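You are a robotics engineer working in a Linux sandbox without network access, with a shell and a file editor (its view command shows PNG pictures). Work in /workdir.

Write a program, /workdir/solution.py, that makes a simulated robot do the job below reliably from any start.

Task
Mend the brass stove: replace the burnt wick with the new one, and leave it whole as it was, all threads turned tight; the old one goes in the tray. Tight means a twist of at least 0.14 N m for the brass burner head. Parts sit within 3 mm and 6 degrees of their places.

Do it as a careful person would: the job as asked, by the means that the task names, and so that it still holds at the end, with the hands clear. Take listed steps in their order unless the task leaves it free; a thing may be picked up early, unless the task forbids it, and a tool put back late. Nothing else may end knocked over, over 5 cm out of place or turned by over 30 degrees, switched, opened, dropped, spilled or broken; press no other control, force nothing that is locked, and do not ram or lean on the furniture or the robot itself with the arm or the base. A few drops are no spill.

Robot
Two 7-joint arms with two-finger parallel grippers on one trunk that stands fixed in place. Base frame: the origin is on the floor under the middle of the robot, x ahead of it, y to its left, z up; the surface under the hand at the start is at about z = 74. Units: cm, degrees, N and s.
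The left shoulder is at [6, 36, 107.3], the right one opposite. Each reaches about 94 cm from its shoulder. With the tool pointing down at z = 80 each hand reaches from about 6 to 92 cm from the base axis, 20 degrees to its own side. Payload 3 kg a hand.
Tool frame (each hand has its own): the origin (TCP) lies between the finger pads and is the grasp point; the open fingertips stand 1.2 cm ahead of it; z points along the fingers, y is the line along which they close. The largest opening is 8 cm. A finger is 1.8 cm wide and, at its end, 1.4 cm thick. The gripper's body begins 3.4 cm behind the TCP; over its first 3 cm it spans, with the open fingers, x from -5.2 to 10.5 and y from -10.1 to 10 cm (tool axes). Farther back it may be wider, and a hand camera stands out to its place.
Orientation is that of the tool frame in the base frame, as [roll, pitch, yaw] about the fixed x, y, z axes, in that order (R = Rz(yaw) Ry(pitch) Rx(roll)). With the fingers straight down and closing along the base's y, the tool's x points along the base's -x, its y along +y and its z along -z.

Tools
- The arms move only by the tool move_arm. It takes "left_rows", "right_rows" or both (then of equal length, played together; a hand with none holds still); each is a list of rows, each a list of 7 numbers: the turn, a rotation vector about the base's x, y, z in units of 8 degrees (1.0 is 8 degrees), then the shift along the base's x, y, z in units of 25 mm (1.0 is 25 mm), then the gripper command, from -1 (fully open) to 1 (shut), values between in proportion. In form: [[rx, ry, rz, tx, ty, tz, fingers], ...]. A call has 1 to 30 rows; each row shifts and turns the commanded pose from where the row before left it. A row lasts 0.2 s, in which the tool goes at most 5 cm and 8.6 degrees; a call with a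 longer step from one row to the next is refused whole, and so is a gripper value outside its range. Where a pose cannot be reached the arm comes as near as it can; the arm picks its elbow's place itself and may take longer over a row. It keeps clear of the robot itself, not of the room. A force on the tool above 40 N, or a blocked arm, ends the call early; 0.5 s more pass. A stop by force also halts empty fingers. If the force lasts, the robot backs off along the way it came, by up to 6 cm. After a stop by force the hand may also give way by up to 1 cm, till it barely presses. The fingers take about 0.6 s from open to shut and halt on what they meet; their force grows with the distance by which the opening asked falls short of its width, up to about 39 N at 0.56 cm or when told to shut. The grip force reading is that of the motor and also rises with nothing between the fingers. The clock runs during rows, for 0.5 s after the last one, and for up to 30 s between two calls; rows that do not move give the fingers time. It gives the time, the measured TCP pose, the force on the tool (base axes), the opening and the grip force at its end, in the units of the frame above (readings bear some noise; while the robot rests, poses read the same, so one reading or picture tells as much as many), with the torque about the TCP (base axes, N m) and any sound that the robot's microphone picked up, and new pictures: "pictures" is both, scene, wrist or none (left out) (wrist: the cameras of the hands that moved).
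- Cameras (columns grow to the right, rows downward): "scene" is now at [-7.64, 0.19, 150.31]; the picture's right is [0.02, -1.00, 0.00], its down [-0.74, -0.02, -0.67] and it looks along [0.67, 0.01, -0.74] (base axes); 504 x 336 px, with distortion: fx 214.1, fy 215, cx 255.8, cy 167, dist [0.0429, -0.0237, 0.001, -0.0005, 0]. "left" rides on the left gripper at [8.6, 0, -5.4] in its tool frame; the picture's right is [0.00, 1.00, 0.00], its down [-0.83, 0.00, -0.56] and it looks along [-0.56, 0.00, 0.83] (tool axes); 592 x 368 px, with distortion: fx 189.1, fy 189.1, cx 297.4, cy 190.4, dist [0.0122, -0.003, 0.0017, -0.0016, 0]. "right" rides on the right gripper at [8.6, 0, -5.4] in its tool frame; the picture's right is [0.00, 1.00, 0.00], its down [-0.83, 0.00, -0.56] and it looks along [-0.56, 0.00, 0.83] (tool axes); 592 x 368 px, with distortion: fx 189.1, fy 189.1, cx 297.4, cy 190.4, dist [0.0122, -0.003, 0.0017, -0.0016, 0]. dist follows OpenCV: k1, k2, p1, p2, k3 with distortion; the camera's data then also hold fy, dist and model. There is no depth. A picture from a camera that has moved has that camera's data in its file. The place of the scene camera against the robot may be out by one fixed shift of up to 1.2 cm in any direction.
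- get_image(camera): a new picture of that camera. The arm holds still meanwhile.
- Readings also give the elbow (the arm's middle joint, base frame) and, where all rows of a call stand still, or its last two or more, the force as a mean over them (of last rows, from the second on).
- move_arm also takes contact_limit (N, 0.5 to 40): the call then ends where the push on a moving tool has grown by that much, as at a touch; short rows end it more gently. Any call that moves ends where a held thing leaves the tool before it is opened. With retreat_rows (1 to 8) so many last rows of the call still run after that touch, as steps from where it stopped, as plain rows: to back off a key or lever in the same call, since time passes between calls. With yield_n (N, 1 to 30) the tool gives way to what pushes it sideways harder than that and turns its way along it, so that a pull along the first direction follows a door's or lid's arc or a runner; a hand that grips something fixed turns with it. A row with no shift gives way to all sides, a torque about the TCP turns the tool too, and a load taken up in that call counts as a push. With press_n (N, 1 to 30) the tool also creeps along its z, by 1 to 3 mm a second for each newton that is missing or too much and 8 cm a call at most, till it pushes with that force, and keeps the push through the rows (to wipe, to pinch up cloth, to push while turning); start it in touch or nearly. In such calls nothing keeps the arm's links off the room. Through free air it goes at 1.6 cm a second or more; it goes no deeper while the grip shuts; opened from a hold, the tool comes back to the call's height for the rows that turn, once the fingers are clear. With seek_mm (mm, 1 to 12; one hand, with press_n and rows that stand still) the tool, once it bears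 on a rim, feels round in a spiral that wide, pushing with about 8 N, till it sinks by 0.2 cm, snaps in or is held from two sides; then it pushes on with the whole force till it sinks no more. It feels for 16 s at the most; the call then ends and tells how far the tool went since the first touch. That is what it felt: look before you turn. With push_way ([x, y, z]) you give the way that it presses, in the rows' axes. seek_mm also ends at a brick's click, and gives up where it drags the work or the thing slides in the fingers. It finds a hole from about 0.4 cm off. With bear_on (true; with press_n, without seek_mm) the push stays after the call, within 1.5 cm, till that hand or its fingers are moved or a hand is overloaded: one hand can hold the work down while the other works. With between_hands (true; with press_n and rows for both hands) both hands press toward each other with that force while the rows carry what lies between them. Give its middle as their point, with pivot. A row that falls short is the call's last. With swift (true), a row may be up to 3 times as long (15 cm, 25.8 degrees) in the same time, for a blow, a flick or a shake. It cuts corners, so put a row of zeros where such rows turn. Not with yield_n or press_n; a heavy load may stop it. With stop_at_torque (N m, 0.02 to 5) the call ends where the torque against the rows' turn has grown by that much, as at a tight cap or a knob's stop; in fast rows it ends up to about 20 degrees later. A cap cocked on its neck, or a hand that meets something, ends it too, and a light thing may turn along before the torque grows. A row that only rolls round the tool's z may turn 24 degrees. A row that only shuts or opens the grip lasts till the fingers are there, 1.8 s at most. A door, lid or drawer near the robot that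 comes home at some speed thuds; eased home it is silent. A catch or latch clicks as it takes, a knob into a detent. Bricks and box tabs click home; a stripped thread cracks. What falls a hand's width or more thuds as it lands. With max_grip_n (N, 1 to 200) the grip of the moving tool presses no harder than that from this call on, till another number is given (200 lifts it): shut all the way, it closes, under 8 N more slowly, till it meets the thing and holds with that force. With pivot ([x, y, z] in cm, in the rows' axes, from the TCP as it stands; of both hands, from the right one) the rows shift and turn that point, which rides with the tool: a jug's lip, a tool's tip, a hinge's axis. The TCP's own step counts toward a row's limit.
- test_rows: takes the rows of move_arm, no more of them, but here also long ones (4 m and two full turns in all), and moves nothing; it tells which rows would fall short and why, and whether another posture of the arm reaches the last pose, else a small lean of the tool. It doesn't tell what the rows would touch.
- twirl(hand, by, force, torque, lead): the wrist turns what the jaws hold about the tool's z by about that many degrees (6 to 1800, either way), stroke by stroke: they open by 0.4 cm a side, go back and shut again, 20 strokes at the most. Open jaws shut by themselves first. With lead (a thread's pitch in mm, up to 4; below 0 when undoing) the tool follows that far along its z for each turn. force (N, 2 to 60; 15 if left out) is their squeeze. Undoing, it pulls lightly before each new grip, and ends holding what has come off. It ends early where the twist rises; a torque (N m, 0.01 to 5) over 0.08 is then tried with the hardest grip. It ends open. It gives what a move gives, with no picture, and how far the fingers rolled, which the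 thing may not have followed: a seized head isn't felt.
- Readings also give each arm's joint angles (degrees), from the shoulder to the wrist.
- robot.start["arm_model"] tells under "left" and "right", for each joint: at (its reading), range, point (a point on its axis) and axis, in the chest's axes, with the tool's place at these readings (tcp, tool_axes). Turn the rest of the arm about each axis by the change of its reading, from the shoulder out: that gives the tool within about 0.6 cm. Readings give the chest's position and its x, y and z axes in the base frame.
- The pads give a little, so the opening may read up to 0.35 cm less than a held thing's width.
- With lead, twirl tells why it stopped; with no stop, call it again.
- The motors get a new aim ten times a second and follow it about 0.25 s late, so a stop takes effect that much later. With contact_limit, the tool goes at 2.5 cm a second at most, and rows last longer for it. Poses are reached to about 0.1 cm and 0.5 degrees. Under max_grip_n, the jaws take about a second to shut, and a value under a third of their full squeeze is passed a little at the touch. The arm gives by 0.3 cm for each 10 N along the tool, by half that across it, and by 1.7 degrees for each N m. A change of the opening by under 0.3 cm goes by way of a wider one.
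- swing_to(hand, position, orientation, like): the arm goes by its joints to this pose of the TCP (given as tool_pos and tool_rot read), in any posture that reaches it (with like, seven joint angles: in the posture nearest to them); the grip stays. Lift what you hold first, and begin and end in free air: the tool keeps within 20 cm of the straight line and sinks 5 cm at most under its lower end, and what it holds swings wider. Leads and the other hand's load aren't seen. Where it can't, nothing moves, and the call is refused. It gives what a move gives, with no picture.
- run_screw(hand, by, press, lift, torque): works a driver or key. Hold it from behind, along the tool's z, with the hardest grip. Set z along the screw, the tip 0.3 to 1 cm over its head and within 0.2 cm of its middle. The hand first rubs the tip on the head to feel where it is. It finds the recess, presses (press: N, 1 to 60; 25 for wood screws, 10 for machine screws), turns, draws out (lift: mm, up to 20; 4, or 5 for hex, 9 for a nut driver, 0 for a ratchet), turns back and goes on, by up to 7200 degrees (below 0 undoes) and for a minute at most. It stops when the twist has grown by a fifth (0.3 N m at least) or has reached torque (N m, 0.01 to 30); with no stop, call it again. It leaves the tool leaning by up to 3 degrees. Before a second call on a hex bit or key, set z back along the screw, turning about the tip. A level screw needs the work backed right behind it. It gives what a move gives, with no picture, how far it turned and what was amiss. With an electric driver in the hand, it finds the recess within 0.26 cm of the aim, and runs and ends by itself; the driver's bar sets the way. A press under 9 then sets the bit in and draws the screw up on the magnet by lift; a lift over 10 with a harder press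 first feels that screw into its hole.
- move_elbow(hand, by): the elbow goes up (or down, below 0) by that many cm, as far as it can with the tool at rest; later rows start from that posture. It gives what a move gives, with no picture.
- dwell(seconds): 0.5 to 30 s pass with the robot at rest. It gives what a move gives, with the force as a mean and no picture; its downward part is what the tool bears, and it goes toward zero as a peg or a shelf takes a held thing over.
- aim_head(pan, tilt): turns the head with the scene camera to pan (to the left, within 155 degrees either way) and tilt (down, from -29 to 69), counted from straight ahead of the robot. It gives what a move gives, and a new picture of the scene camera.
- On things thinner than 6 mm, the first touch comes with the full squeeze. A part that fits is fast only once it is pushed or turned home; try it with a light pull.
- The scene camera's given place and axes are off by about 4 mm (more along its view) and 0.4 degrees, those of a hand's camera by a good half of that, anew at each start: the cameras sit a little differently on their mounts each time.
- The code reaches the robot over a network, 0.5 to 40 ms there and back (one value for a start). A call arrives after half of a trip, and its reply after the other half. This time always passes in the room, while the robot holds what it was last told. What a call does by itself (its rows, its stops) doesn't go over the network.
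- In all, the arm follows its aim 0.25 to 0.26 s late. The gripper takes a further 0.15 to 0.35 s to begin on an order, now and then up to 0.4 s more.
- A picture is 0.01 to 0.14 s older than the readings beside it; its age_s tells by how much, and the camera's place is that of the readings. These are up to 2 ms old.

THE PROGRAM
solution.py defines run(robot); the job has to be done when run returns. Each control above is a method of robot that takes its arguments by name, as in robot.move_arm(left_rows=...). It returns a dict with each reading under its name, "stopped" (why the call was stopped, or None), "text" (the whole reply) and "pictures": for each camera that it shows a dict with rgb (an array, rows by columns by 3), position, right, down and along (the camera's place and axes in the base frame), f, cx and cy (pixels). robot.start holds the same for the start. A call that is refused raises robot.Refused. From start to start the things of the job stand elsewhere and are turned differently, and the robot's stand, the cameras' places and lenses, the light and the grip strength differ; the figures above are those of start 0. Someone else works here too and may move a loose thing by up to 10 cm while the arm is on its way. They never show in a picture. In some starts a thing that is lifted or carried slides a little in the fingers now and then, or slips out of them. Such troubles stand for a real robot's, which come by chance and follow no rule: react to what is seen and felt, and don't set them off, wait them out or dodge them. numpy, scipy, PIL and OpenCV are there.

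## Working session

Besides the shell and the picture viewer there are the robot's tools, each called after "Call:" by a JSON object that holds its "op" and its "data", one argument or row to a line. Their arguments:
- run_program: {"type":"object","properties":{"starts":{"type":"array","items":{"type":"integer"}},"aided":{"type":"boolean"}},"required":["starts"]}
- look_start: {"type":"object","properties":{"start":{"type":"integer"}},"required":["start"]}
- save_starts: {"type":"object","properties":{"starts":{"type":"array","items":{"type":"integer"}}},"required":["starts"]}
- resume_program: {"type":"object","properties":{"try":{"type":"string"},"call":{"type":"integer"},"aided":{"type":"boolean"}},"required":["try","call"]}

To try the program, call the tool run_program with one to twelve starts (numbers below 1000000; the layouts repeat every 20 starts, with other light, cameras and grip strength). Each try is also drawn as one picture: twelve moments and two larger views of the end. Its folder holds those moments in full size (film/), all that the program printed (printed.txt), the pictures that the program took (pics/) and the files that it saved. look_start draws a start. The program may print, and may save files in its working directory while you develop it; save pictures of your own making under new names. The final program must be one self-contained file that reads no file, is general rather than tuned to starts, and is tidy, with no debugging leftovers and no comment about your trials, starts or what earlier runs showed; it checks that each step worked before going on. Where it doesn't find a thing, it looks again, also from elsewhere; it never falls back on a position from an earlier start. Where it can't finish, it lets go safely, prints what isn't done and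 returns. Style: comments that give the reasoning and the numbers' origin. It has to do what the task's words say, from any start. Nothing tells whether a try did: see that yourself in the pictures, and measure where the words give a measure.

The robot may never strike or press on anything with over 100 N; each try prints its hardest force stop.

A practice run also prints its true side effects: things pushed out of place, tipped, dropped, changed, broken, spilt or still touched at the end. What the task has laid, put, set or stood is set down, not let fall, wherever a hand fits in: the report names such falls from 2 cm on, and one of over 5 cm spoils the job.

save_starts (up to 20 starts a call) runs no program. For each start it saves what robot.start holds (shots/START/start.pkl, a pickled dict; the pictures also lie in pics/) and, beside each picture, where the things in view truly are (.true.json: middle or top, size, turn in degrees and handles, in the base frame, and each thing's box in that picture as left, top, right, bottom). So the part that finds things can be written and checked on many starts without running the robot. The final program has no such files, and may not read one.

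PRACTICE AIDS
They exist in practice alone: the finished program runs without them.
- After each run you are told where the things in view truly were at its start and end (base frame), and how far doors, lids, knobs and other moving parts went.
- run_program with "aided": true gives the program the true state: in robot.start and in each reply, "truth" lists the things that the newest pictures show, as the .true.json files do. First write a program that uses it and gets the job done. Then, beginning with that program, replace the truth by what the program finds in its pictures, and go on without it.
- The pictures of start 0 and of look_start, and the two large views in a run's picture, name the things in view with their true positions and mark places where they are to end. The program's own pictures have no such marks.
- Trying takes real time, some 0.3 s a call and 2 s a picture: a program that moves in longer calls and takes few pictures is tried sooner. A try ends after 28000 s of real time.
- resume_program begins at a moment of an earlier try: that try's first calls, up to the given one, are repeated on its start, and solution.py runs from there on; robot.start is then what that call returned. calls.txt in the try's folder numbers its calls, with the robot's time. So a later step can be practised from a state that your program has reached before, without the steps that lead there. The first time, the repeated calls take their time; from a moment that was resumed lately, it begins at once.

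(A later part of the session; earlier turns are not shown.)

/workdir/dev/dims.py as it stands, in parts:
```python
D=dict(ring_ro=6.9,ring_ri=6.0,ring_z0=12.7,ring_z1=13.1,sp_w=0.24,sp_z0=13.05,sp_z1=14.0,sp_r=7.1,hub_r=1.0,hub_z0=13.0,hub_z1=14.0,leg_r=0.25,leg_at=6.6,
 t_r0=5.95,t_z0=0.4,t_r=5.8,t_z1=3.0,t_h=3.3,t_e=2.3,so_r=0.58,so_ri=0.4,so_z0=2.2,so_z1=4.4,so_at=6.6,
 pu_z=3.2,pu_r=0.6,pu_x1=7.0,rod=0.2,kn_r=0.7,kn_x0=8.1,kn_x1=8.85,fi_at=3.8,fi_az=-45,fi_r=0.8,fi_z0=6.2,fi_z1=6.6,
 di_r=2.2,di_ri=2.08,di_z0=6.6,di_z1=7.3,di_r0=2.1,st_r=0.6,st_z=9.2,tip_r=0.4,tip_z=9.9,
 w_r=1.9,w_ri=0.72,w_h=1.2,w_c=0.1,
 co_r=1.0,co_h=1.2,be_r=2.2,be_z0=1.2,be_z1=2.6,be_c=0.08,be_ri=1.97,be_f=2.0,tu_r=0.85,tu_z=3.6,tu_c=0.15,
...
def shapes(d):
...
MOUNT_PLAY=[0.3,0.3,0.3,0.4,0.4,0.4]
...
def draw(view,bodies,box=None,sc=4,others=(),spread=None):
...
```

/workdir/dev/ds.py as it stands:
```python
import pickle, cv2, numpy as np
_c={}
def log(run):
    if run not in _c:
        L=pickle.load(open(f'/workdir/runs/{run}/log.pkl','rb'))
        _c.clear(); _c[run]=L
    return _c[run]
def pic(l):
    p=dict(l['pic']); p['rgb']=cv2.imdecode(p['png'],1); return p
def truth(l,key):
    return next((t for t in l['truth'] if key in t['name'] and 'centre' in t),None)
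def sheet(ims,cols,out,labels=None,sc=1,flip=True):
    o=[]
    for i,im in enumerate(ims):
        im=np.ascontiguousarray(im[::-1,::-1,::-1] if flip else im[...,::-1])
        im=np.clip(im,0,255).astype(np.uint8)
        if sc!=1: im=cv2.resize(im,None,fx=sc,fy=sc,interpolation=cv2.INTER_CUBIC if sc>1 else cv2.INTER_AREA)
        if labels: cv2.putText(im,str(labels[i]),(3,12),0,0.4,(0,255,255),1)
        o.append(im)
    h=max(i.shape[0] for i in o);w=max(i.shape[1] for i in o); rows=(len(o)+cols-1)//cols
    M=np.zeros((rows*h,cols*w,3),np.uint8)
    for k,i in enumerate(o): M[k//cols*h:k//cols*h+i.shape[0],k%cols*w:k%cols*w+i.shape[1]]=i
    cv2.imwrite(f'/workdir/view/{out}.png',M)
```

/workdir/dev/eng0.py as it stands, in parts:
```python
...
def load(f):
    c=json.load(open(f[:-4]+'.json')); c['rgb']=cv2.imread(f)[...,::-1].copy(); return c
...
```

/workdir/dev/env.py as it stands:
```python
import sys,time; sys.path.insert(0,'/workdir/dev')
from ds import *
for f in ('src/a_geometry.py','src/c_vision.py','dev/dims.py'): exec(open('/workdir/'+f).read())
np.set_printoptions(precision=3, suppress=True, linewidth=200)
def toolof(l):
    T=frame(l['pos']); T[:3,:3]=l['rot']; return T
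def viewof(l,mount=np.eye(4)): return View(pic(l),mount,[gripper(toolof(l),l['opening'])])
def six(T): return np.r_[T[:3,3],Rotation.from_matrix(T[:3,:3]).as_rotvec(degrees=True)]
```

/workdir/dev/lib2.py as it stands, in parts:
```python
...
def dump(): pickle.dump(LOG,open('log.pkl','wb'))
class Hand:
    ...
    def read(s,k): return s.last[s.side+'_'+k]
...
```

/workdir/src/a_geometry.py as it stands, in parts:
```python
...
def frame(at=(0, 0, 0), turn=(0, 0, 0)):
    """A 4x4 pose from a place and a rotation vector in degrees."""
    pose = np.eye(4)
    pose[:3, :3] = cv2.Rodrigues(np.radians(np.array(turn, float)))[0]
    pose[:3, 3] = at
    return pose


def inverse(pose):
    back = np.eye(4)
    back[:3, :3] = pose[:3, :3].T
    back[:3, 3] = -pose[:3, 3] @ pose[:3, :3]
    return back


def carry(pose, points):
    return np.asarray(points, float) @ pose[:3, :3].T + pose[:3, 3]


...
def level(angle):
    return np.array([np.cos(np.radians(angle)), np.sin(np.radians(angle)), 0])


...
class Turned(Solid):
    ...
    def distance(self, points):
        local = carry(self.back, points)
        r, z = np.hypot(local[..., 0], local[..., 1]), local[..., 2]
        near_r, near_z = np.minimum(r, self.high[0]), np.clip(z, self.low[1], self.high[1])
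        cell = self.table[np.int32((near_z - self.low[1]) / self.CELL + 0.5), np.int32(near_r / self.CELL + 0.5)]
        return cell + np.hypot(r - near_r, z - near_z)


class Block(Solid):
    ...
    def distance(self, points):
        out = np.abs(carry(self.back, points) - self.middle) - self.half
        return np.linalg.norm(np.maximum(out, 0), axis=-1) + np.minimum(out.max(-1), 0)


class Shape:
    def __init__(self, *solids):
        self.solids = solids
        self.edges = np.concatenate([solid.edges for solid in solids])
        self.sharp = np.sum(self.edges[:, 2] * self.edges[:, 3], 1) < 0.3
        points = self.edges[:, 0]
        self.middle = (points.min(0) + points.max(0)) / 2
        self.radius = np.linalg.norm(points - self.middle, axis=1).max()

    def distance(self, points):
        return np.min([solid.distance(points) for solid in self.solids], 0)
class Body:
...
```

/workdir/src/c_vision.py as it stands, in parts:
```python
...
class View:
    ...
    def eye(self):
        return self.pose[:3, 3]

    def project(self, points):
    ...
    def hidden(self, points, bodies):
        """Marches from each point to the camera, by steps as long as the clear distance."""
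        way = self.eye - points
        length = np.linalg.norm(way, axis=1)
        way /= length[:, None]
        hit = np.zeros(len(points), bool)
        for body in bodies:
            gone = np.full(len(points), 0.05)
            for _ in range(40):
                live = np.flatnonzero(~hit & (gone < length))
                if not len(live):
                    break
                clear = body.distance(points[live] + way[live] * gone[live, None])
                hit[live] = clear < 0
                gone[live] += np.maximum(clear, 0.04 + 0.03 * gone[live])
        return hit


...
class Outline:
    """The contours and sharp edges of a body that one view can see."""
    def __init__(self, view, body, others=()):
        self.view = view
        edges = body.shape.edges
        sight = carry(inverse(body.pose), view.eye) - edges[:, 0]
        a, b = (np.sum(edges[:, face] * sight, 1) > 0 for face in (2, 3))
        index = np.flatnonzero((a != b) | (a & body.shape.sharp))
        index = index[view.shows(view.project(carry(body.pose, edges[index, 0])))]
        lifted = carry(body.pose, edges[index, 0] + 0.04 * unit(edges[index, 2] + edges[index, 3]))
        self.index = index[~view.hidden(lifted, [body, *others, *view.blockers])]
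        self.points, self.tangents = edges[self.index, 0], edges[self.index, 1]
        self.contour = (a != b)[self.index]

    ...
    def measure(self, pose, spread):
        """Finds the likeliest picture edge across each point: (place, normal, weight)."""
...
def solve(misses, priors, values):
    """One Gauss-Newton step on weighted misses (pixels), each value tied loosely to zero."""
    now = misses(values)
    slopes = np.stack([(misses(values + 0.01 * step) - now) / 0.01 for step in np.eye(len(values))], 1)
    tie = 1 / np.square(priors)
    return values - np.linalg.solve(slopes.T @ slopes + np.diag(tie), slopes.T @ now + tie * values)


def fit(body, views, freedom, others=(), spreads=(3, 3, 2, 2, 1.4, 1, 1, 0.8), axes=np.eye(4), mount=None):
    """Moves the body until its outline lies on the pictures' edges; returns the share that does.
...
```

View /workdir/view/a.png

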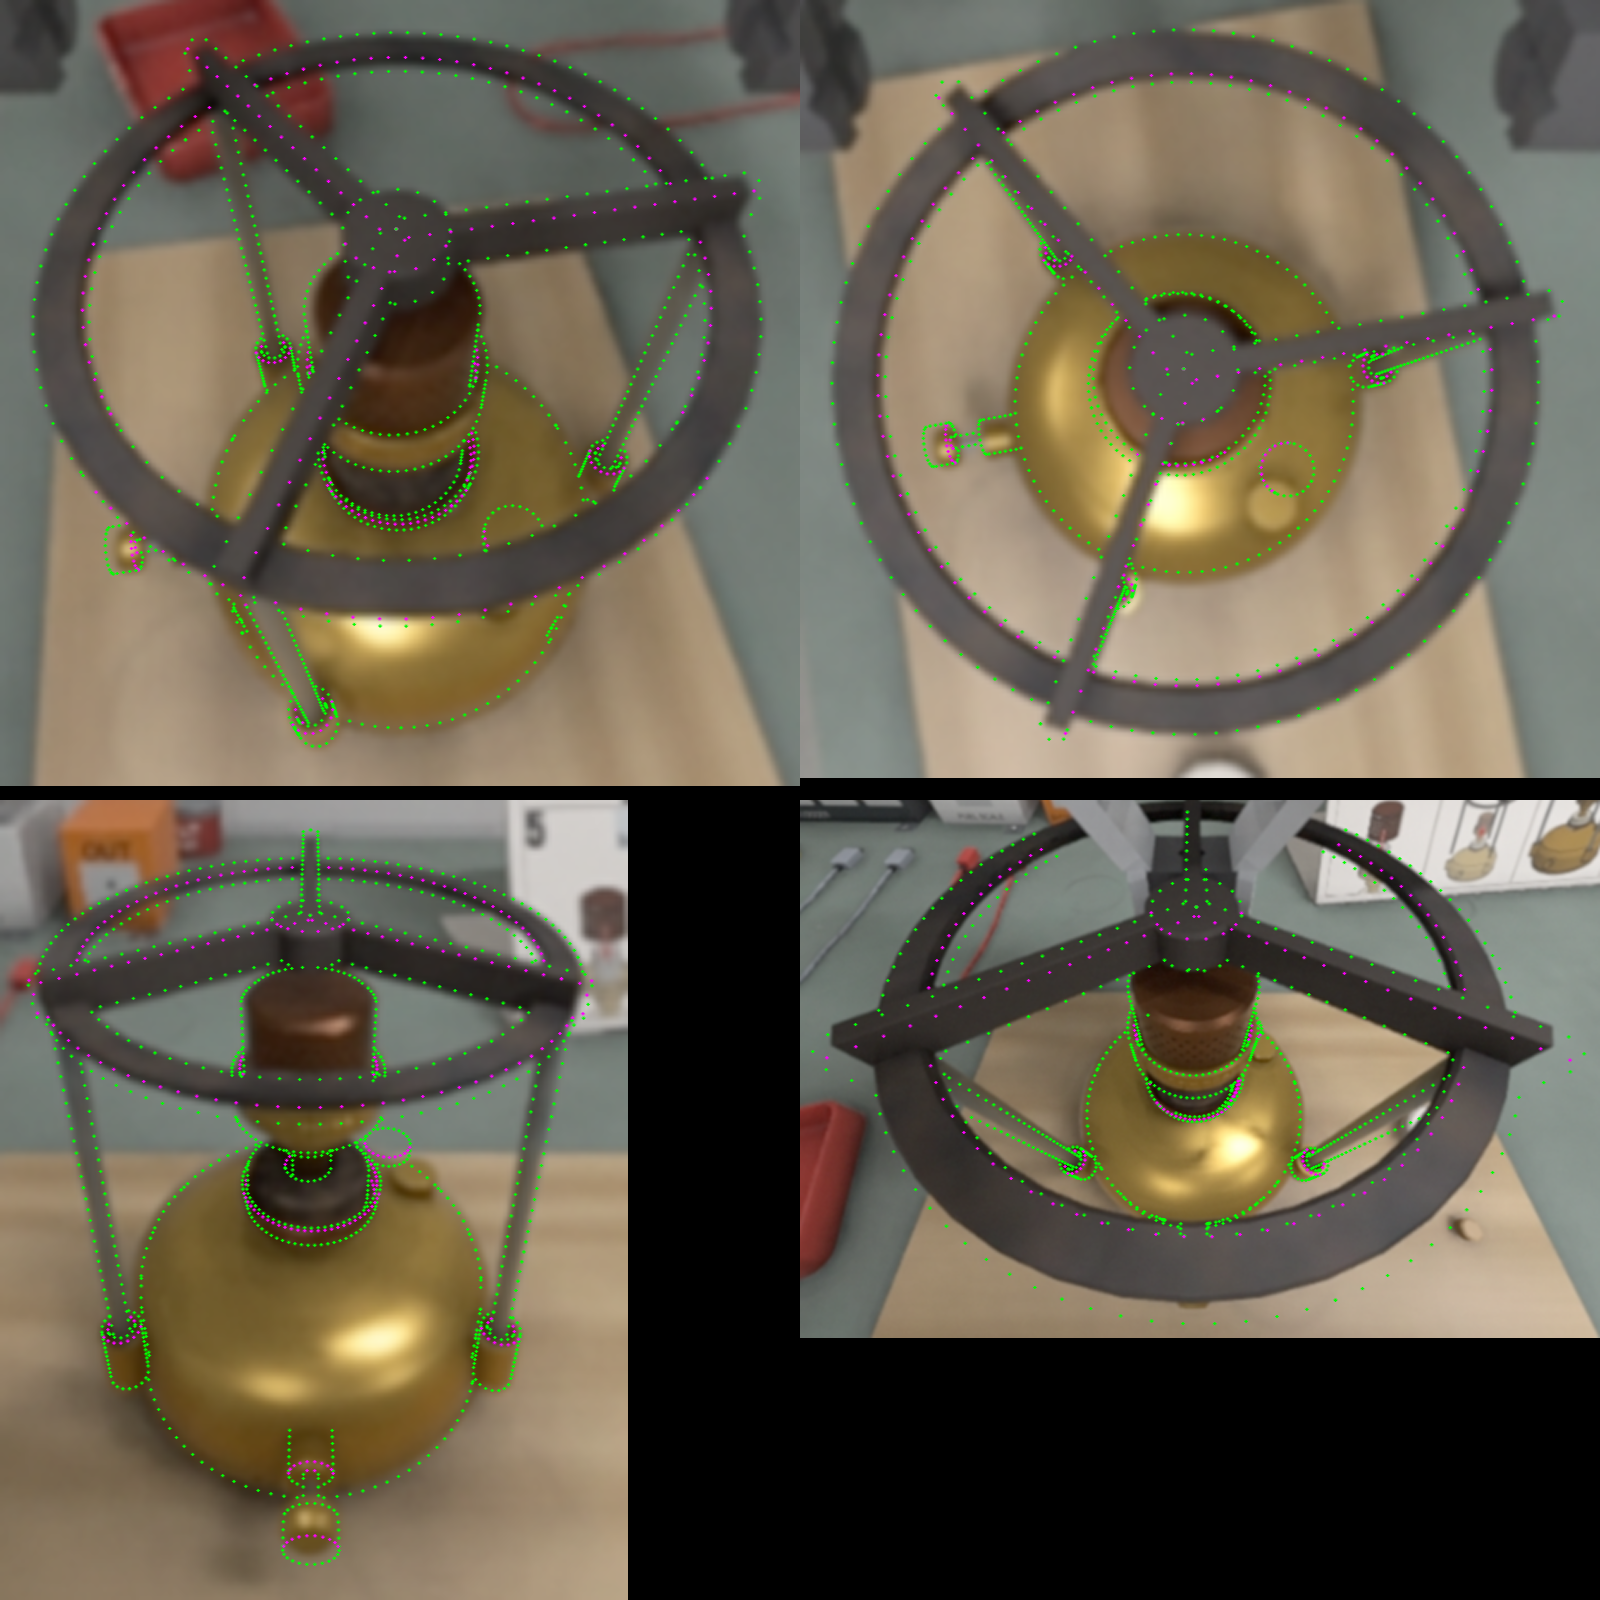

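```bash
cd /workdir && python3 - <<'E'
s=open('src/a_geometry.py').read()
s=s.replace('''        points = self.edges[:, 0]
''','''        points = self.edges[:, 0]
        self.open = np.concatenate([
            np.all([other.distance(solid.edges[:, 0]) > 0.03 for other in solids if other is not solid]
                   + [np.ones(len(solid.edges), bool)], 0) for solid in solids])
''')
open('src/a_geometry.py','w').write(s)
s=open('src/c_vision.py').read()
s=s.replace("np.flatnonzero((a != b) | (a & body.shape.sharp))","np.flatnonzero(((a != b) | (a & body.shape.sharp)) & body.shape.open)")
open('src/c_vision.py','w').write(s)
E
cat > dev/bundle.py <<'E'
exec(open('/workdir/dev/env.py').read())
import json,os
Z0=dict(rest=77.6,tank=75.2,head=84.4,outer=86.4,inner=86.4,wick=82.0)
KEYS={'rest':('ring','sp_','hub','leg'),'tank':('t_','so_','pu_','rod','kn_','fi_','di_','st_','tip'),'wick':('w_',),'head':('co_','be_','tu_'),'inner':('i_',),'outer':('o_',)}
NAME=dict(rest='rest',tank='tank',head='burner',outer='outer',inner='inner',wick='burnt')
if os.path.exists('/workdir/dev/dims.json'): D.update(json.load(open('/workdir/dev/dims.json')))
def stove(l):
    t=truth(l,'tank'); a=t['yaw']+90
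    return frame(np.r_[(np.array(t['centre'])+0.83*level(a))[:2],0],(0,0,a))
def bundle(groups,mounts,keys,spreads,fixed=()):
    # group: dict(start, pose, free(6), obs=[(view,[(shape,offset)...])])
    for spread in spreads:
        S={k:f() for k,f in shapes(D).items()}
        dS={}
        for k in keys:
            nm=next(n for n,p in KEYS.items() if k.startswith(p))
            for h in (0.002,-0.002,0.0003):
                s2=shapes({**D,k:D[k]+h})[nm]()
                if len(s2.edges)==len(S[nm].edges): break
            dS[k]=(nm,(s2.edges[:,0]-S[nm].edges[:,0])/h)
        ms=list(mounts); n=len(keys)+6*len(ms)+6*len(groups); H=np.zeros((n,n)); b=np.zeros(n); stat={}
        for gi,g in enumerate(groups):
            mi=ms.index(g['start'])
            for v,parts in g['obs']:
                v.pose=v.reported@mounts[g['start']]
                B=[Body(S[nm],g['pose']@off) for nm,off in parts]
                for (nm,off),body in zip(parts,B):
                    o=Outline(v,body,[x for x in B if x is not body])
                    if len(o.points)<3: continue
                    f,nr,w=o.measure(body.pose,spread); P=carry(body.pose,o.points); p0=v.project(P)
                    r=np.sum((p0-f)*nr,1); G=np.stack([np.sum((v.project(P+0.001*e)-p0)*nr,1)/0.001 for e in np.eye(3)],1)
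                    cols=[];idx=[]
                    for ki,k in enumerate(keys):
                        if dS[k][0]==nm: cols.append(np.sum(G*(dS[k][1][o.index]@body.pose[:3,:3].T),1)); idx.append(ki)
                    Rc=v.pose[:3,:3]; cols+=list((-G@Rc).T)+list((-np.cross(P-v.eye,G)@Rc*np.pi/180).T); idx+=list(len(keys)+6*mi+np.arange(6))
                    piv=g['pose'][:3,3]
                    cols+=list(G.T)+list((np.cross(P-piv,G)*np.pi/180).T); idx+=list(len(keys)+6*len(ms)+6*gi+np.arange(6))
                    J=np.array(cols).T; H[np.ix_(idx,idx)]+=J.T@(J*w[:,None]); b[idx]+=J.T@(w*r)
                    stat.setdefault(nm,[]).append((w[o.contour].sum(),o.contour.sum(),(w*r*r).sum(),w.sum()))
        pri=np.r_[[5 if k=='fi_az' else 0.1 for k in keys],np.tile(MOUNT_PLAY if 'mount' not in fixed else [1e-5]*6,len(ms)),np.concatenate([np.maximum(g['free'],1e-5) for g in groups])]
        x=-np.linalg.solve(H+np.diag(1/pri**2),b)
        for k,d in zip(keys,x): D[k]=round(D[k]+float(np.clip(d,-0.2,0.2) if k!='fi_az' else d),4)
        for k in D:
            if k.endswith('_c'): D[k]=max(D[k],0.03)
        x=x[len(keys):].reshape(-1,6)
        for m,d in zip(ms,x): mounts[m]=mounts[m]@frame(d[:3],d[3:])
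        for g,d in zip(groups,x[len(ms):]):
            p=g['pose'][:3,3].copy(); g['pose']=frame(turn=d[3:])@g['pose']; g['pose'][:3,3]=p+d[:3]
        print(spread,{k:'%.2f/%.2f'%(np.sum(s,0)[0]/np.sum(s,0)[1],np.sqrt(np.sum(s,0)[2]/np.sum(s,0)[3])) for k,s in stat.items()},flush=True)
    json.dump(D,open('/workdir/dev/dims.json','w'))
def on(*names): return [(n,frame((0,0,Z0[n]))) for n in names]
E
cat > /tmp/t.py <<'E'
exec(open('/workdir/dev/bundle.py').read())
D.update(fi_at=4.2,fi_z0=5.3,fi_z1=5.8,ring_z0=13.0,ring_z1=13.3,sp_z0=12.9,sp_r=6.95,ring_ro=6.8,ring_ri=5.8,fi_az=-50)
groups=[];mounts={}
for s in (9,10,12,14,15):
    L=log(f'009_start{s}'); mounts[s]=np.eye(4)
    V=[viewof(l) for l in L if l['tag'] in ('cal','over rest')]
    groups.append(dict(start=s,pose=stove(L[2]),free=[1,1,0,0,0,2],obs=[(v,on('rest','tank','head','outer','wick')) for v in V]))
keys=[k for k in D if k.startswith(KEYS['rest']+('t_r','t_z1','t_h','t_e','so_','pu_','kn_','fi_'))]
bundle(groups,mounts,keys,[3,2.5,2,2,1.5,1.5,1,1,1,0.8,0.8])
print({k:D[k] for k in keys})
for g in groups: print(g['start'],six(mounts[g['start']]),six(g['pose']))
pickle.dump(mounts,open('/workdir/dev/mounts.pkl','wb'))
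S={k:f() for k,f in shapes(D).items()}; g=groups[1]
sheet([draw(v,[Body(S[n],g['pose']@o) for n,o in p],sc=800) for v,p in [g['obs'][i] for i in (1,4,6,7)]],2,'a')
E
time python3 /tmp/t.py
```

```text
3 {'rest': '0.75/1.58', 'tank': '0.70/1.41', 'head': '0.79/1.35', 'outer': '0.84/1.10', 'wick': '0.81/1.31'}
2.5 {'rest': '0.82/0.87', 'tank': '0.74/1.01', 'head': '0.81/1.04', 'outer': '0.87/0.78', 'wick': '0.77/1.32'}
2 {'rest': '0.84/0.60', 'tank': '0.74/0.77', 'head': '0.78/0.92', 'outer': '0.85/0.70', 'wick': '0.71/1.29'}
2 {'rest': '0.84/0.57', 'tank': '0.75/0.74', 'head': '0.78/0.92', 'outer': '0.85/0.70', 'wick': '0.70/1.29'}
1.5 {'rest': '0.82/0.50', 'tank': '0.72/0.65', 'head': '0.73/0.82', 'outer': '0.81/0.62', 'wick': '0.61/1.15'}
1.5 {'rest': '0.82/0.50', 'tank': '0.72/0.65', 'head': '0.73/0.82', 'outer': '0.81/0.62', 'wick': '0.61/1.15'}
1 {'rest': '0.79/0.42', 'tank': '0.66/0.55', 'head': '0.63/0.67', 'outer': '0.75/0.52', 'wick': '0.45/0.91'}
1 {'rest': '0.79/0.41', 'tank': '0.65/0.55', 'head': '0.63/0.67', 'outer': '0.74/0.52', 'wick': '0.46/0.91'}
1 {'rest': '0.79/0.42', 'tank': '0.66/0.54', 'head': '0.63/0.67', 'outer': '0.74/0.52', 'wick': '0.46/0.91'}
0.8 {'rest': '0.76/0.37', 'tank': '0.61/0.49', 'head': '0.56/0.60', 'outer': '0.70/0.46', 'wick': '0.37/0.78'}
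0.8 {'rest': '0.76/0.37', 'tank': '0.61/0.48', 'head': '0.56/0.60', 'outer': '0.70/0.46', 'wick': '0.37/0.78'}
{'ring_ro': 6.9936, 'ring_ri': 6.0728, 'ring_z0': 13.0006, 'ring_z1': 13.1679, 'sp_w': 0.2449, 'sp_z0': 12.9269, 'sp_z1': 14.0363, 'sp_r': 6.9824, 'hub_r': 1.0872, 'hub_z0': 12.9454, 'hub_z1': 13.97, 'leg_r': 0.2827, 'leg_at': 6.5874, 't_r0': 6.1525, 't_r': 6.199, 't_z1': 2.5514, 't_h': 3.0149, 't_e': 2.8169, 'so_r': 0.56, 'so_ri': 0.5497, 'so_z0': 2.0411, 'so_z1': 4.3775, 'so_at': 6.625, 'pu_z': 3.2127, 'pu_r': 0.675, 'pu_x1': 7.0384, 'kn_r': 0.6616, 'kn_x0': 8.0288, 'kn_x1': 8.6628, 'fi_at': 4.1147, 'fi_az': -57.8346, 'fi_r': 0.9667, 'fi_z0': 5.5379, 'fi_z1': 5.6284}
9 [-0.121  0.017 -0.384 -0.376  0.28   0.193] [65.436 -2.009 -0.    -0.     0.    -0.156]
10 [-0.029  0.027  0.027 -0.167  0.006  0.206] [65.595 -7.046 -0.    -0.    -0.    -0.156]
12 [ 0.004 -0.086 -0.103 -0.206  0.098  0.444] [ 60.446 -11.943   0.     -0.      0.     -0.31 ]
14 [-0.096  0.168 -0.13  -0.214  0.068  0.17 ] [ 55.584 -11.967   0.     -0.     -0.      0.102]
15 [-0.076 -0.172 -0.449 -0.16   0.076 -0.204] [55.472 -6.932 -0.    -0.     0.     0.052]
real	1m33.975s
user	1m33.574s
sys	0m0.552s
```

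View /workdir/view/a.png

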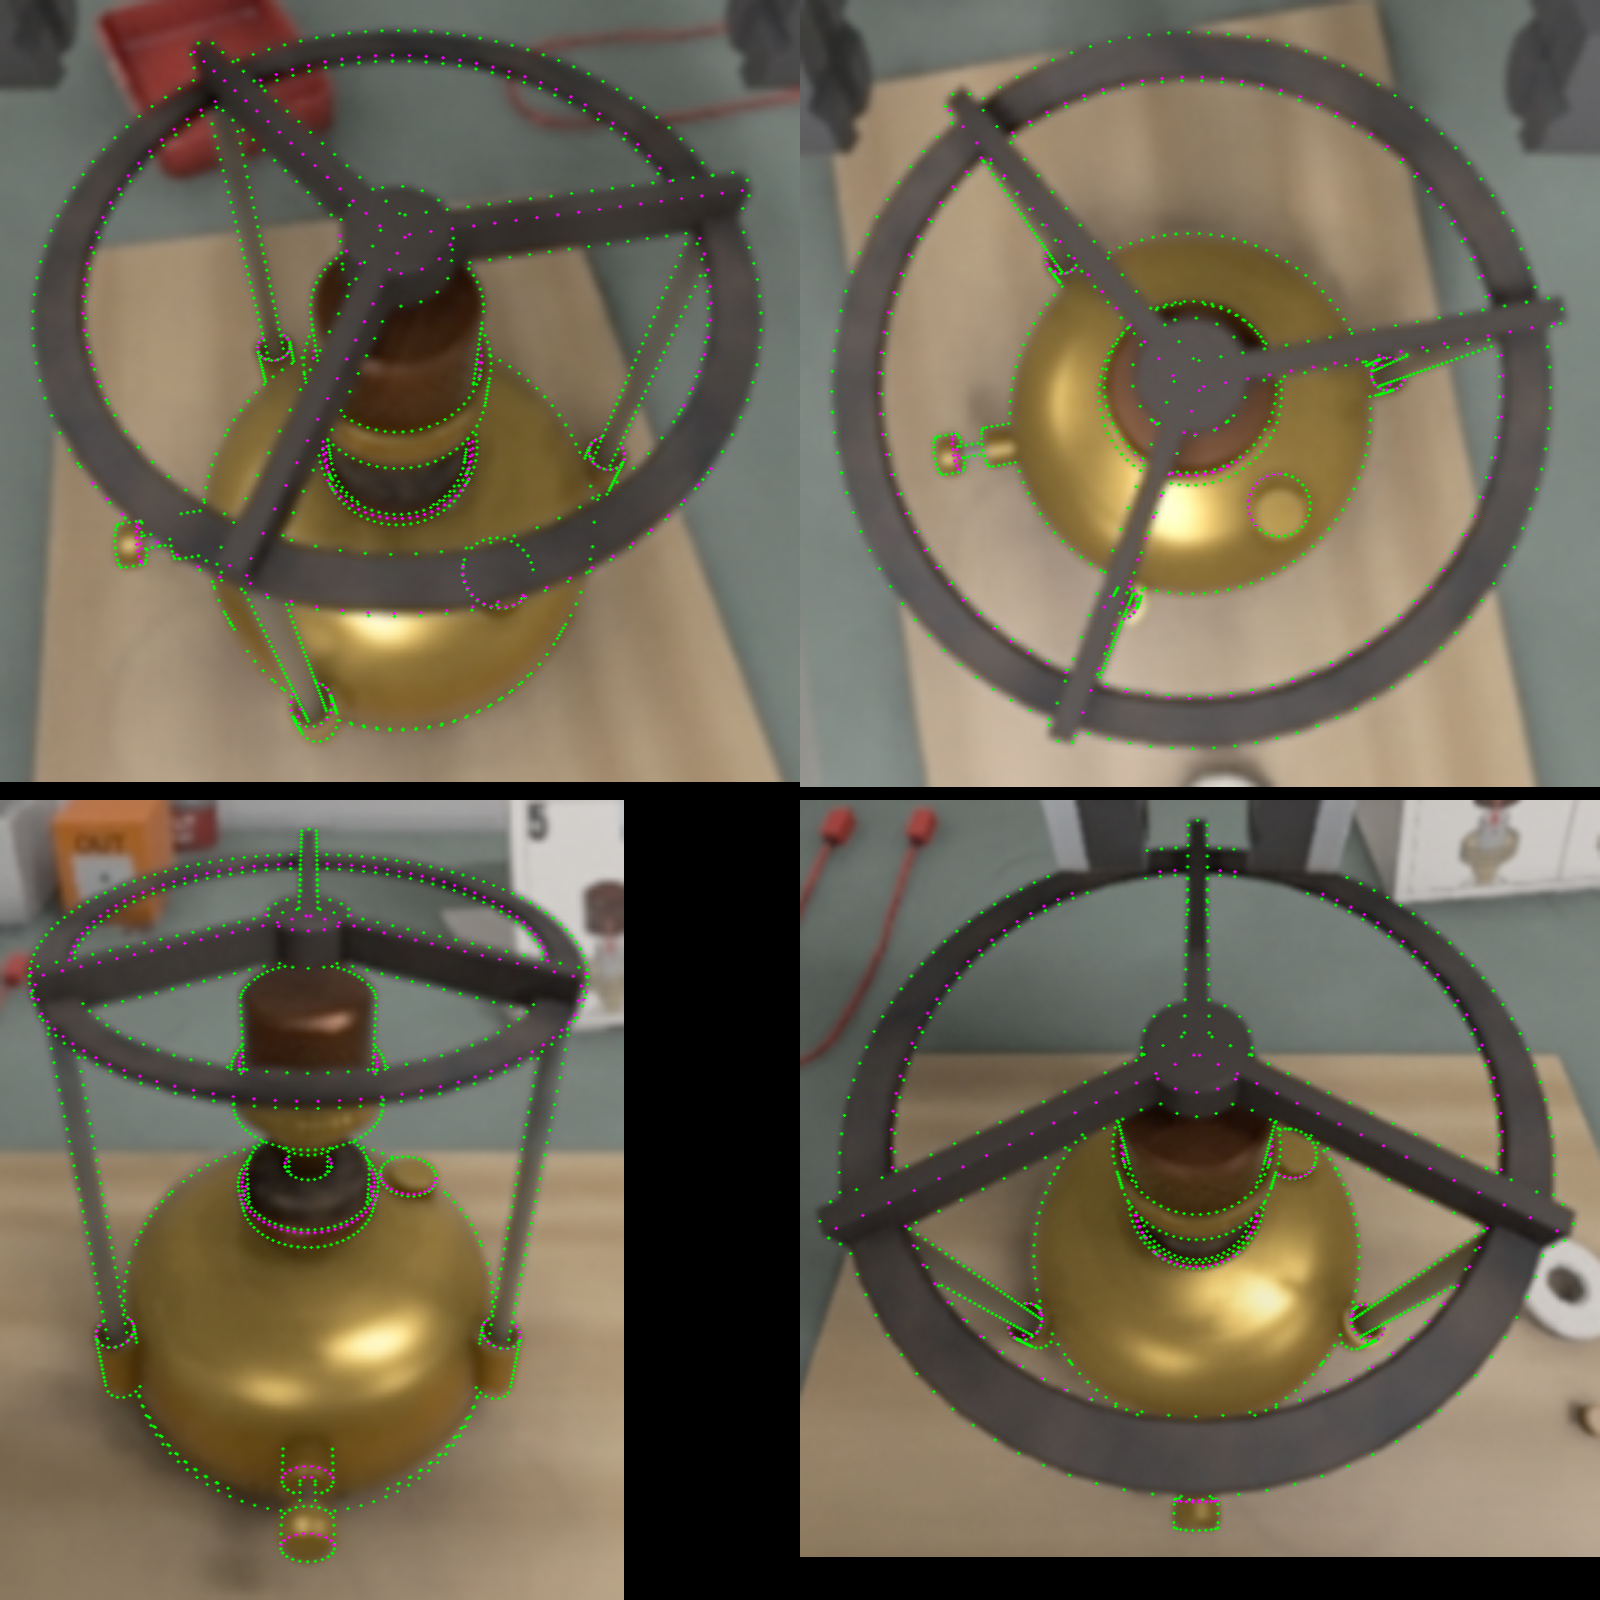

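```bash
cd /workdir && python3 - <<'E'
s=open('src/c_vision.py').read()
s=s.replace('''                hit[live] = clear < 0
                gone[live] += np.maximum(clear, 0.04 + 0.03 * gone[live])''','''                hit[live] = clear < 0.01 * gone[live]
                gone[live] += np.maximum(clear, 0.04 + 0.025 * gone[live])''')
open('src/c_vision.py','w').write(s)
E
cat > /tmp/t.py <<'E'
exec(open('/workdir/dev/bundle.py').read())
D.update(so_ri=0.42,fi_r=0.8,fi_z0=5.5,fi_z1=5.85)
S={k:f() for k,f in shapes(D).items()}
mounts={}
for s in range(9,19):
    L=log(f'009_start{s}'); m=np.eye(4)
    V=[viewof(l) for l in L if l['tag'] in ('cal',)]
    P=stove(L[2]); B=[Body(S[n],P@o) for n,o in on('rest','tank','head','outer','wick')]
    q=fit(B[0],V,[1,1,1,1,1,5],B[1:],mount=m,spreads=(3,3,2,2,1.4,1,1,.8,.8)); mounts[s]=m
    q2=fit(B[1],V,[1,1,1,0,0,5],[B[0]]+B[2:])
    print(s,'%.2f %.2f'%(q,q2),six(m),six(B[0].pose)-np.r_[P[:2,3],77.6,0,0,0],(six(B[1].pose)-np.r_[P[:2,3],75.2,0,0,0])[[0,1,2,5]])
    out=[]
    for tag,n in (('held outer','outer'),('held inner','inner'),('held burnt','wick'),('held burner','head'),('grip rest','rest')):
        for l in [l for l in L if l['tag']==tag][:1]:
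            t=truth(l,NAME[n]); b=Body(S[n],frame(np.r_[t['centre'][:2],t['foot_top_z'][0]])); T=toolof(l)
            q=fit(b,[viewof(l,m)],[.3,.3,.3,.5,.5,2*(n=='rest')])
            out.append('%s %.2f %s'%(n,q,np.round(carry(inverse(T),b.pose[:3,3])[1],2)))
    print('     ',out)
pickle.dump(mounts,open('/workdir/dev/mounts.pkl','wb'))
E
time python3 /tmp/t.py
```

```text
9 0.82 0.66 [-0.136  0.037 -0.358 -0.275  0.321  0.101] [-0.079 -0.017 -0.034 -0.048 -0.041 -0.072] [-0.111 -0.056 -0.052 -0.286]
      ['outer 0.84 -0.01', 'inner 0.74 0.0', 'wick 0.76 -0.02', 'head 0.54 0.01', 'rest 0.68 -0.04']
10 0.76 0.58 [ 0.014  0.053  0.033 -0.071 -0.131  0.214] [ 0.095 -0.061 -0.011 -0.108 -0.142 -0.247] [ 0.075 -0.109 -0.053 -0.509]
      ['outer 0.78 -0.02', 'inner 0.66 -0.04', 'wick 0.72 -0.05', 'head 0.50 0.03', 'rest 0.65 -0.03']
11 0.75 0.61 [-0.042 -0.135 -0.06  -0.173  0.15  -0.079] [ 0.08  -0.063 -0.067 -0.213 -0.146  0.079] [ 0.041 -0.083 -0.125 -0.11 ]Traceback (most recent call last):
  File "/tmp/t.py", line 15, in <module>
    t=truth(l,NAME[n]); b=Body(S[n],frame(np.r_[t['centre'][:2],t['foot_top_z'][0]])); T=toolof(l)
                                                ~^^^^^^^^^^
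TypeError: 'NoneType' object is not subscriptable

real	0m7.828s
user	0m7.809s
sys	0m0.164s
```

```bash
cd /workdir && cat > /tmp/t.py <<'E'
exec(open('/workdir/dev/bundle.py').read())
D.update(so_ri=0.42,fi_r=0.8,fi_z0=5.5,fi_z1=5.85)
S={k:f() for k,f in shapes(D).items()}
groups=[];mounts={}
for s in (9,10,12,14,15,17):
    L=log(f'009_start{s}'); mounts[s]=np.eye(4)
    T=lambda *t:[l for l in L if l['tag'] in t]
    obs=[(viewof(l),on('rest','tank','head','outer','wick')) for l in T('cal')]
    obs+=[(viewof(l),on('tank','head','outer','wick')) for l in T('over outer','grip outer')]
    obs+=[(viewof(l),on('tank','head','inner','wick')) for l in T('over inner','grip inner')]
    obs+=[(viewof(l),on('tank','head','wick')) for l in T('over burner')]
    groups.append(dict(start=s,pose=stove(L[2]),free=[1,1,0,0,0,2],obs=obs))
    groups.append(dict(start=s,pose=stove(T('stem')[0]),free=[1,1,0,0,0,2],obs=[(viewof(l),on('tank','wick')) for l in T('stem','over burnt')]))
    groups.append(dict(start=s,pose=stove(T('bare')[0]),free=[1,1,0,0,0,2],obs=[(viewof(l),on('tank')) for l in T('bare')]))
    for n in ('outer','inner','wick','head'):
        l=T('held '+NAME[n])[-1]; t=truth(l,NAME[n]); g=T('grip '+NAME[n])[0]
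        z=Z0[n]+l['pos'][2]-g['pos'][2] if n!='head' else t['foot_top_z'][0]
        groups.append(dict(start=s,pose=frame(np.r_[t['centre'][:2],z]),free=[.2,.2,0,0,0,0],obs=[(viewof(l),[(n,np.eye(4))])]))
keys=[k for k in D if k not in ('t_z0','rod','di_z0','co_h')]
bundle(groups,mounts,['t_z1'],[3,2.5,2,2])
bundle(groups,mounts,keys,[2,2,1.5,1.5,1.5,1,1,1,0.8,0.8])
print({k:D[k] for k in keys})
for s in mounts: print(s,six(mounts[s]))
S={k:f() for k,f in shapes(D).items()}
ims=[]
for g,i in ((0,7),(0,9),(0,11),(1,2),(2,0),(2,2),(3,0),(4,0),(5,0),(6,0)):
    G=groups[7+g]; v,p=G['obs'][i]; B=[Body(S[n],G['pose']@o) for n,o in p]
    c=v.project(carry(G['pose'],[0,0,85 if g<1 else 82.5 if g<3 else 1.2])).astype(int); w=30 if g<3 else 48
    ims.append(draw(v,B,box=(c[0]-w,c[1]-w,c[0]+w,c[1]+w),sc=480))
sheet(ims,4,'a')
E
time python3 /tmp/t.py
```

```text
Traceback (most recent call last):
  File "/tmp/t.py", line 16, in <module>
    l=T('held '+NAME[n])[-1]; t=truth(l,NAME[n]); g=T('grip '+NAME[n])[0]
      ~~~~~~~~~~~~~~~~~~^^^^
IndexError: list index out of range

real	0m4.514s
user	0m4.125s
sys	0m0.579s
```

View /workdir/view/a.png

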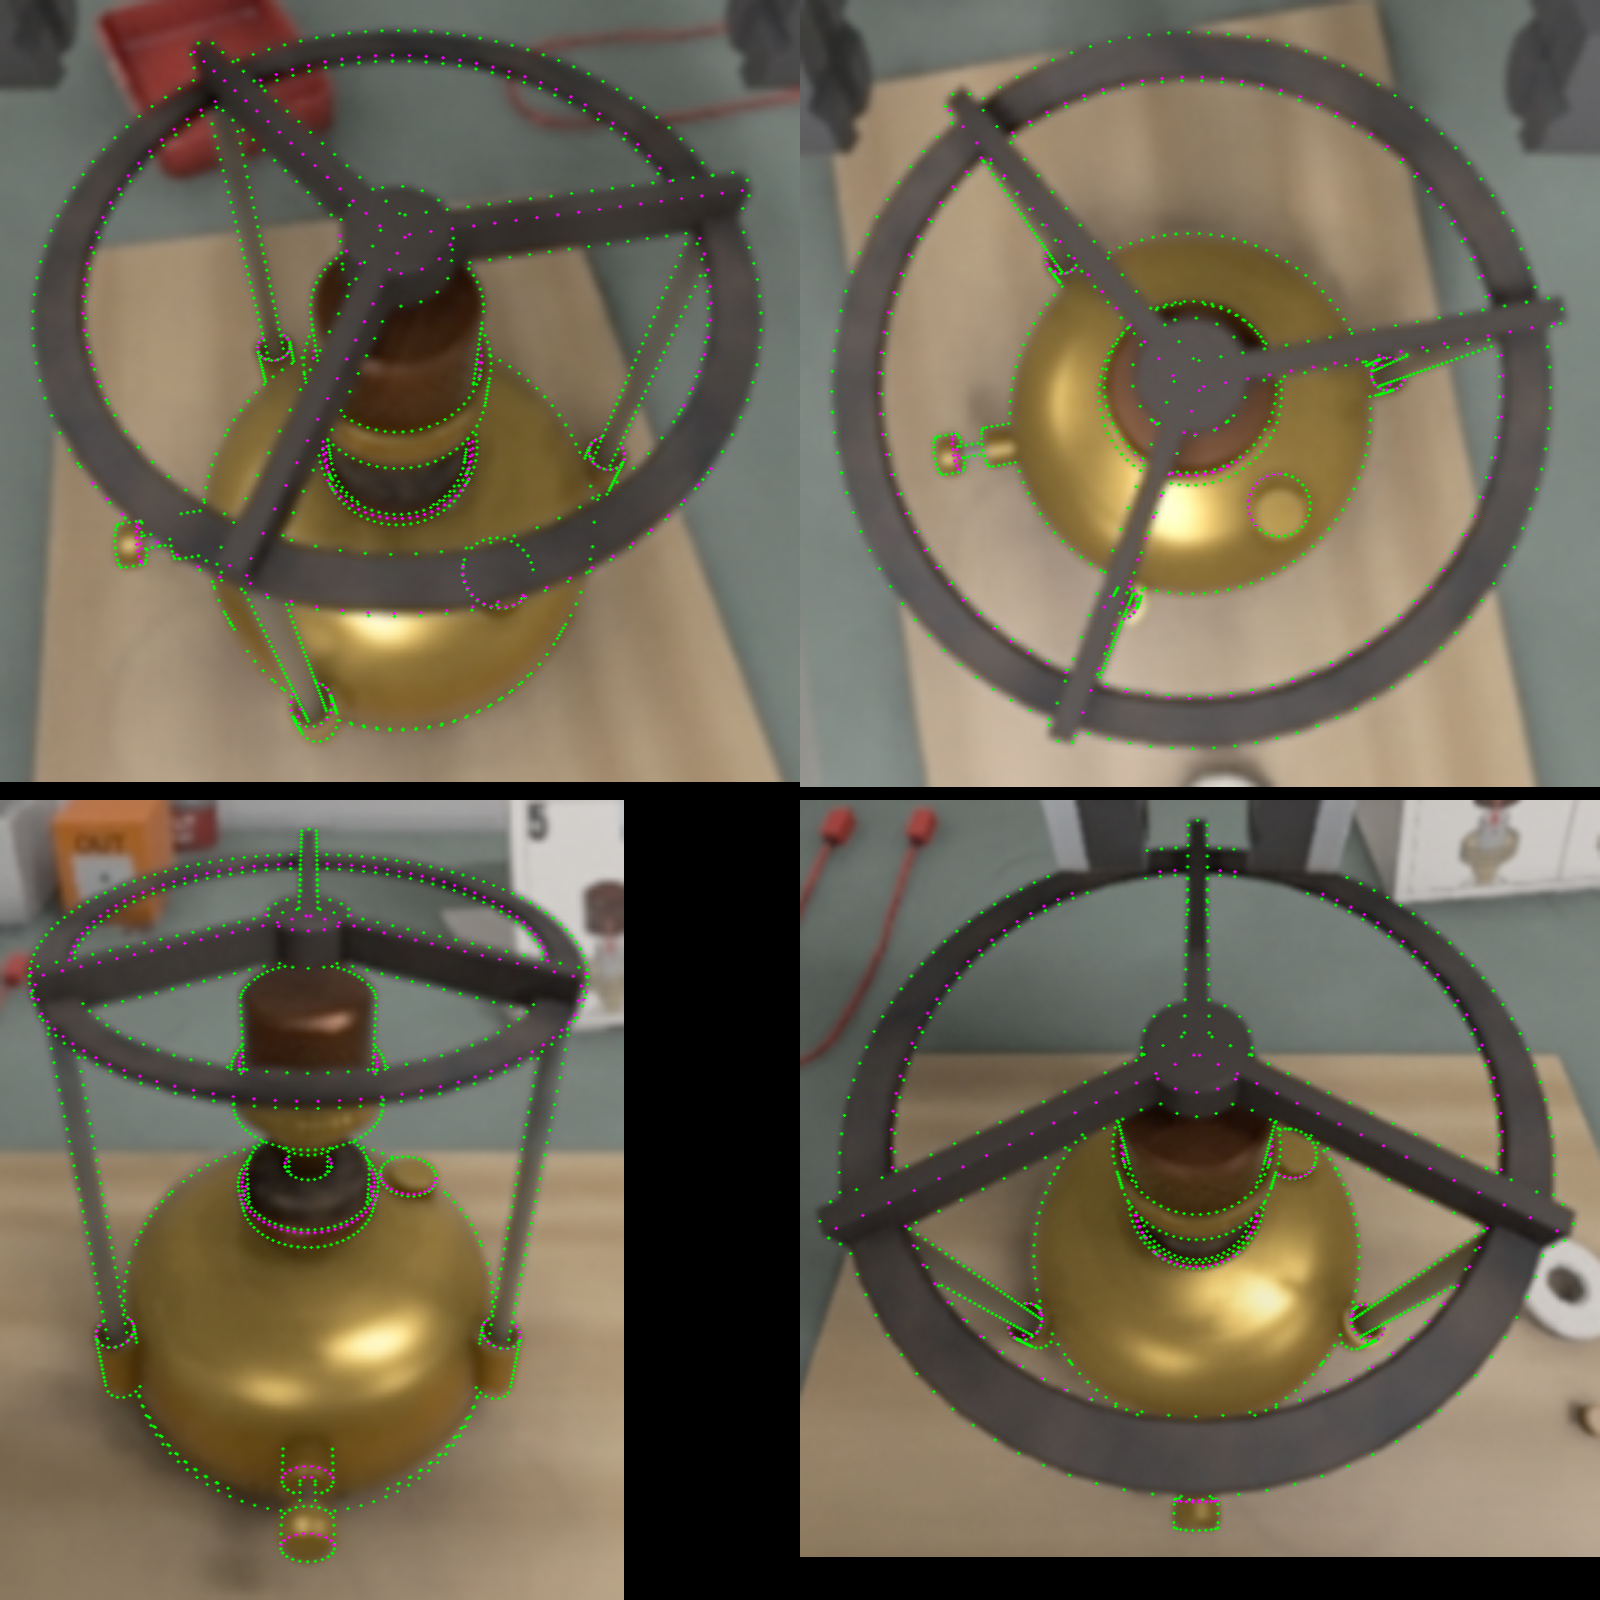

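```bash
cd /workdir && cat > /tmp/t2.py <<'E'
exec(open('/workdir/dev/bundle.py').read())
for s in range(9,19):
    L=log(f'009_start{s}'); o=[]
    for l in L:
        if l['tag'].startswith(('grip','over')):
            k=l['tag'].split()[1]; t=truth(l,k); tk=truth(l,'tank')
            if t is None: o.append(l['tag']+' NONE'); continue
            d=np.array(t['centre'][:2])-l['pos'][:2]+([2.15,0] if k=='rest' else 0)
            if np.linalg.norm(d)>0.4 or (l['tag'].startswith('grip') and l['opening']<0.3): o.append('%s %s op %.2f t%.0f'%(l['tag'],np.round(d,1),l['opening'],l['time']))
    print(s,o)
E
python3 /tmp/t2.py
```

```text
9 []
10 []
11 ['over inner NONE', 'grip inner NONE']
12 []
13 []
14 ['over inner NONE', 'grip inner NONE']
15 ['over rest [ 0.1 -0.4] op 1.84 t247']
16 []
17 []
18 []
```

```bash
cd /workdir && cat > /tmp/t2.py <<'E'
exec(open('/workdir/dev/bundle.py').read())
for s in (11,14):
    L=log(f'009_start{s}')
    for l in L[13:24]:
        print(s,l['tag'],'t%.0f'%l['time'],l['pos'],l['opening'],[(k,t['centre'],t['yaw'],t['tilt']) for k in ('tank','outer','inner') for t in [truth(l,k)] if t])
E
python3 /tmp/t2.py; head -12 runs/009_start11/printed.txt | cut -c1-200
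```

```text
11 held rest t37 [ 57.52 -54.08  91.83] 0.49 [('tank', [54.7, -12.0, 80.1], -90.0, 0), ('outer', [55.5, -12.0, 87.9], -90.0, 0)]
11 parked rest t42 [ 57.52 -54.    95.01] 1.98 [('outer', [55.5, -12.0, 87.9], -90.0, 0)]
11 over outer t48 [ 55.65 -11.96  92.89] 5.18 [('tank', [54.7, -12.0, 80.1], -90.0, 0), ('outer', [55.5, -12.0, 87.9], -90.0, 0)]
11 grip outer t52 [ 55.58 -11.94  88.36] 3.69 [('tank', [54.7, -12.0, 80.1], -90.0, 0), ('outer', [55.5, -11.9, 87.9], -90.0, 0)]
11 held outer t53 [ 55.59 -11.95  91.09] 3.69 [('tank', [54.7, -12.0, 80.1], -90.0, 0), ('outer', [55.5, -11.9, 90.6], -90.0, 0), ('inner', [55.5, -12.0, 87.5], -90.0, 0)]
11 after drop outer t60 [ 49.58 -22.44 100.06] 7.96 [('tank', [54.7, -12.0, 80.1], -90.0, 0), ('outer', [55.5, -12.0, 87.9], -90.0, 0)]
11 over inner t62 [ 55.56 -11.92  92.88] 3.66 [('tank', [54.7, -12.0, 80.1], -90.0, 0), ('outer', [55.5, -12.0, 87.9], -90.0, 0)]
11 grip inner t65 [ 55.51 -11.98  90.36] 3.63 [('tank', [54.7, -12.0, 80.1], -90.0, 0), ('outer', [55.5, -12.0, 88.2], -90.0, 0)]
11 held inner t65 [ 55.5  -12.09  90.36] 3.63 [('tank', [54.7, -12.0, 80.1], -90.0, 0), ('outer', [55.5, -12.1, 88.2], -90.0, 0)]
11 after drop inner t73 [ 59.72 -23.24  99.92] 8.02 [('tank', [57.8, -21.9, 80.1], -109.0, 0), ('outer', [58.5, -22.0, 87.9], -112.0, 0)]
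11 over burner t74 [ 58.55 -22.08  90.93] 5.6 [('tank', [57.8, -21.9, 80.1], -109.0, 0), ('outer', [58.5, -22.0, 87.9], -112.0, 0)]
14 held rest t37 [ 57.35 -54.2   92.05] 0.46 [('tank', [54.7, -12.0, 80.1], -90.0, 0), ('outer', [55.5, -12.0, 87.9], -90.0, 0)]
14 parked rest t42 [ 57.42 -54.13  94.93] 1.98 [('outer', [55.5, -12.0, 87.9], -90.0, 0)]
14 over outer t48 [ 55.43 -11.94  93.  ] 5.18 [('tank', [54.7, -12.0, 80.1], -90.0, 0), ('outer', [55.5, -12.0, 87.9], -90.0, 0)]
14 grip outer t52 [ 55.49 -12.09  88.48] 3.67 [('tank', [54.7, -12.0, 80.1], -90.0, 0), ('outer', [55.5, -12.1, 87.9], -90.0, 0)]
14 held outer t53 [ 55.59 -12.    91.14] 3.67 [('tank', [54.7, -12.0, 80.1], -90.0, 0), ('outer', [55.6, -12.0, 90.6], -90.0, 0), ('inner', [55.5, -12.0, 87.5], -90.0, 0)]
14 after drop outer t60 [ 50.04 -22.55  99.98] 7.99 [('tank', [54.7, -12.0, 80.1], -90.0, 0), ('outer', [55.5, -12.0, 88.2], -90.0, 10)]
14 over inner t62 [ 55.49 -12.04  92.81] 3.58 [('tank', [54.7, -12.0, 80.1], -90.0, 0), ('outer', [55.5, -12.0, 88.2], -90.0, 10)]
14 grip inner t64 [ 55.41 -12.09  90.56] 0.0 [('tank', [54.8, -11.7, 80.1], -90.0, 0), ('outer', [55.5, -11.7, 87.9], -89.0, 0)]
14 over burner t66 [ 55.67 -11.78  91.03] 5.64 [('tank', [54.8, -11.7, 80.1], -90.0, 0), ('outer', [55.6, -11.7, 87.9], -89.0, 0)]
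14 grip burner t70 [ 55.65 -11.73  86.5 ] 4.34 [('tank', [54.8, -11.7, 80.1], -90.0, 0), ('outer', [55.6, -11.8, 87.9], -89.0, 0)]
14 held burner t133 [ 55.49 -11.8   87.95] 4.33 [('tank', [54.7, -11.9, 80.1], -75.0, 0), ('outer', [55.4, -11.7, 89.9], 24.0, 0)]
rest down t40 [ 57.56 -53.94  87.31] [180.0, -0.1, -179.8] F [-1.  -0.6 -1.5] T [ 0.04 -0.08  0.03] op 0.49 41.1 stopped in row 6 (right hand): the force on the tool changed by as much as was asked; t
      * three legged pot rest [55.3, -54.0, 81.0] -90.0 0 in hand [ 2.2   0.   14.01]
drop 3.3  t56 [ 49.56 -22.35  91.14] [-179.9, -0.2, -179.8] F [-0.2 -0.5  0.3] T [-0.03  0.03  0.  ] op 5.46 0.1  
      * drilled outer cap [55.5, -12.0, 87.9] -90.0 0 in hand [-5.96 10.45 12.13]
drop 5.8  t68 [ 59.72 -23.33  90.49] [179.7, 0.1, 179.8] F [-0.1  1.6  1.2] T [ 0.03  0.04 -0.01] op 3.99 0.3  
undo      t84 [ 58.71 -22.06  86.41] [-179.7, 0.0, -29.9] F [3.9 3.3 5.9] T [-0.04  0.19 -0.02] op 4.33 40.7  
undo      t92 [ 58.49 -21.95  86.36] [180.0, 0.0, -29.9] F [2.8 2.1 6.7] T [-0.09  0.26 -0.02] op 4.28 40.7  
undo      t102 [ 58.35 -22.24  86.37] [-179.8, -0.1, -29.8] F [-5.  -1.7 10.5] T [0.   0.02 0.  ] op 4.37 40.6  
undo      t111 [ 58.65 -21.93  86.42] [180.0, -0.2, -30.3] F [4.1 3.5 7.8] T [-0.02  0.16 -0.03] op 4.26 40.5  
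undo      t120 [ 58.2  -22.19  86.28] [179.9, 0.1, -29.9] F [-2.9 -1.5  8.1] T [-0.02  0.05  0.04] op 4.31 40.9  
undo      t129 [ 58.5  -22.05  86.4 ] [-179.8, 0.1, -30.2] F [-2.5 -2.5  7.1] T [0.03 0.06 0.01] op 4.34 41.3  
undo      t138 [ 58.52 -22.15  86.32] [179.9, 0.0, -29.9] F [-0.4  0.5  6.1] T [-0.01  0.12  0.  ] op 4.3 40.9  
```

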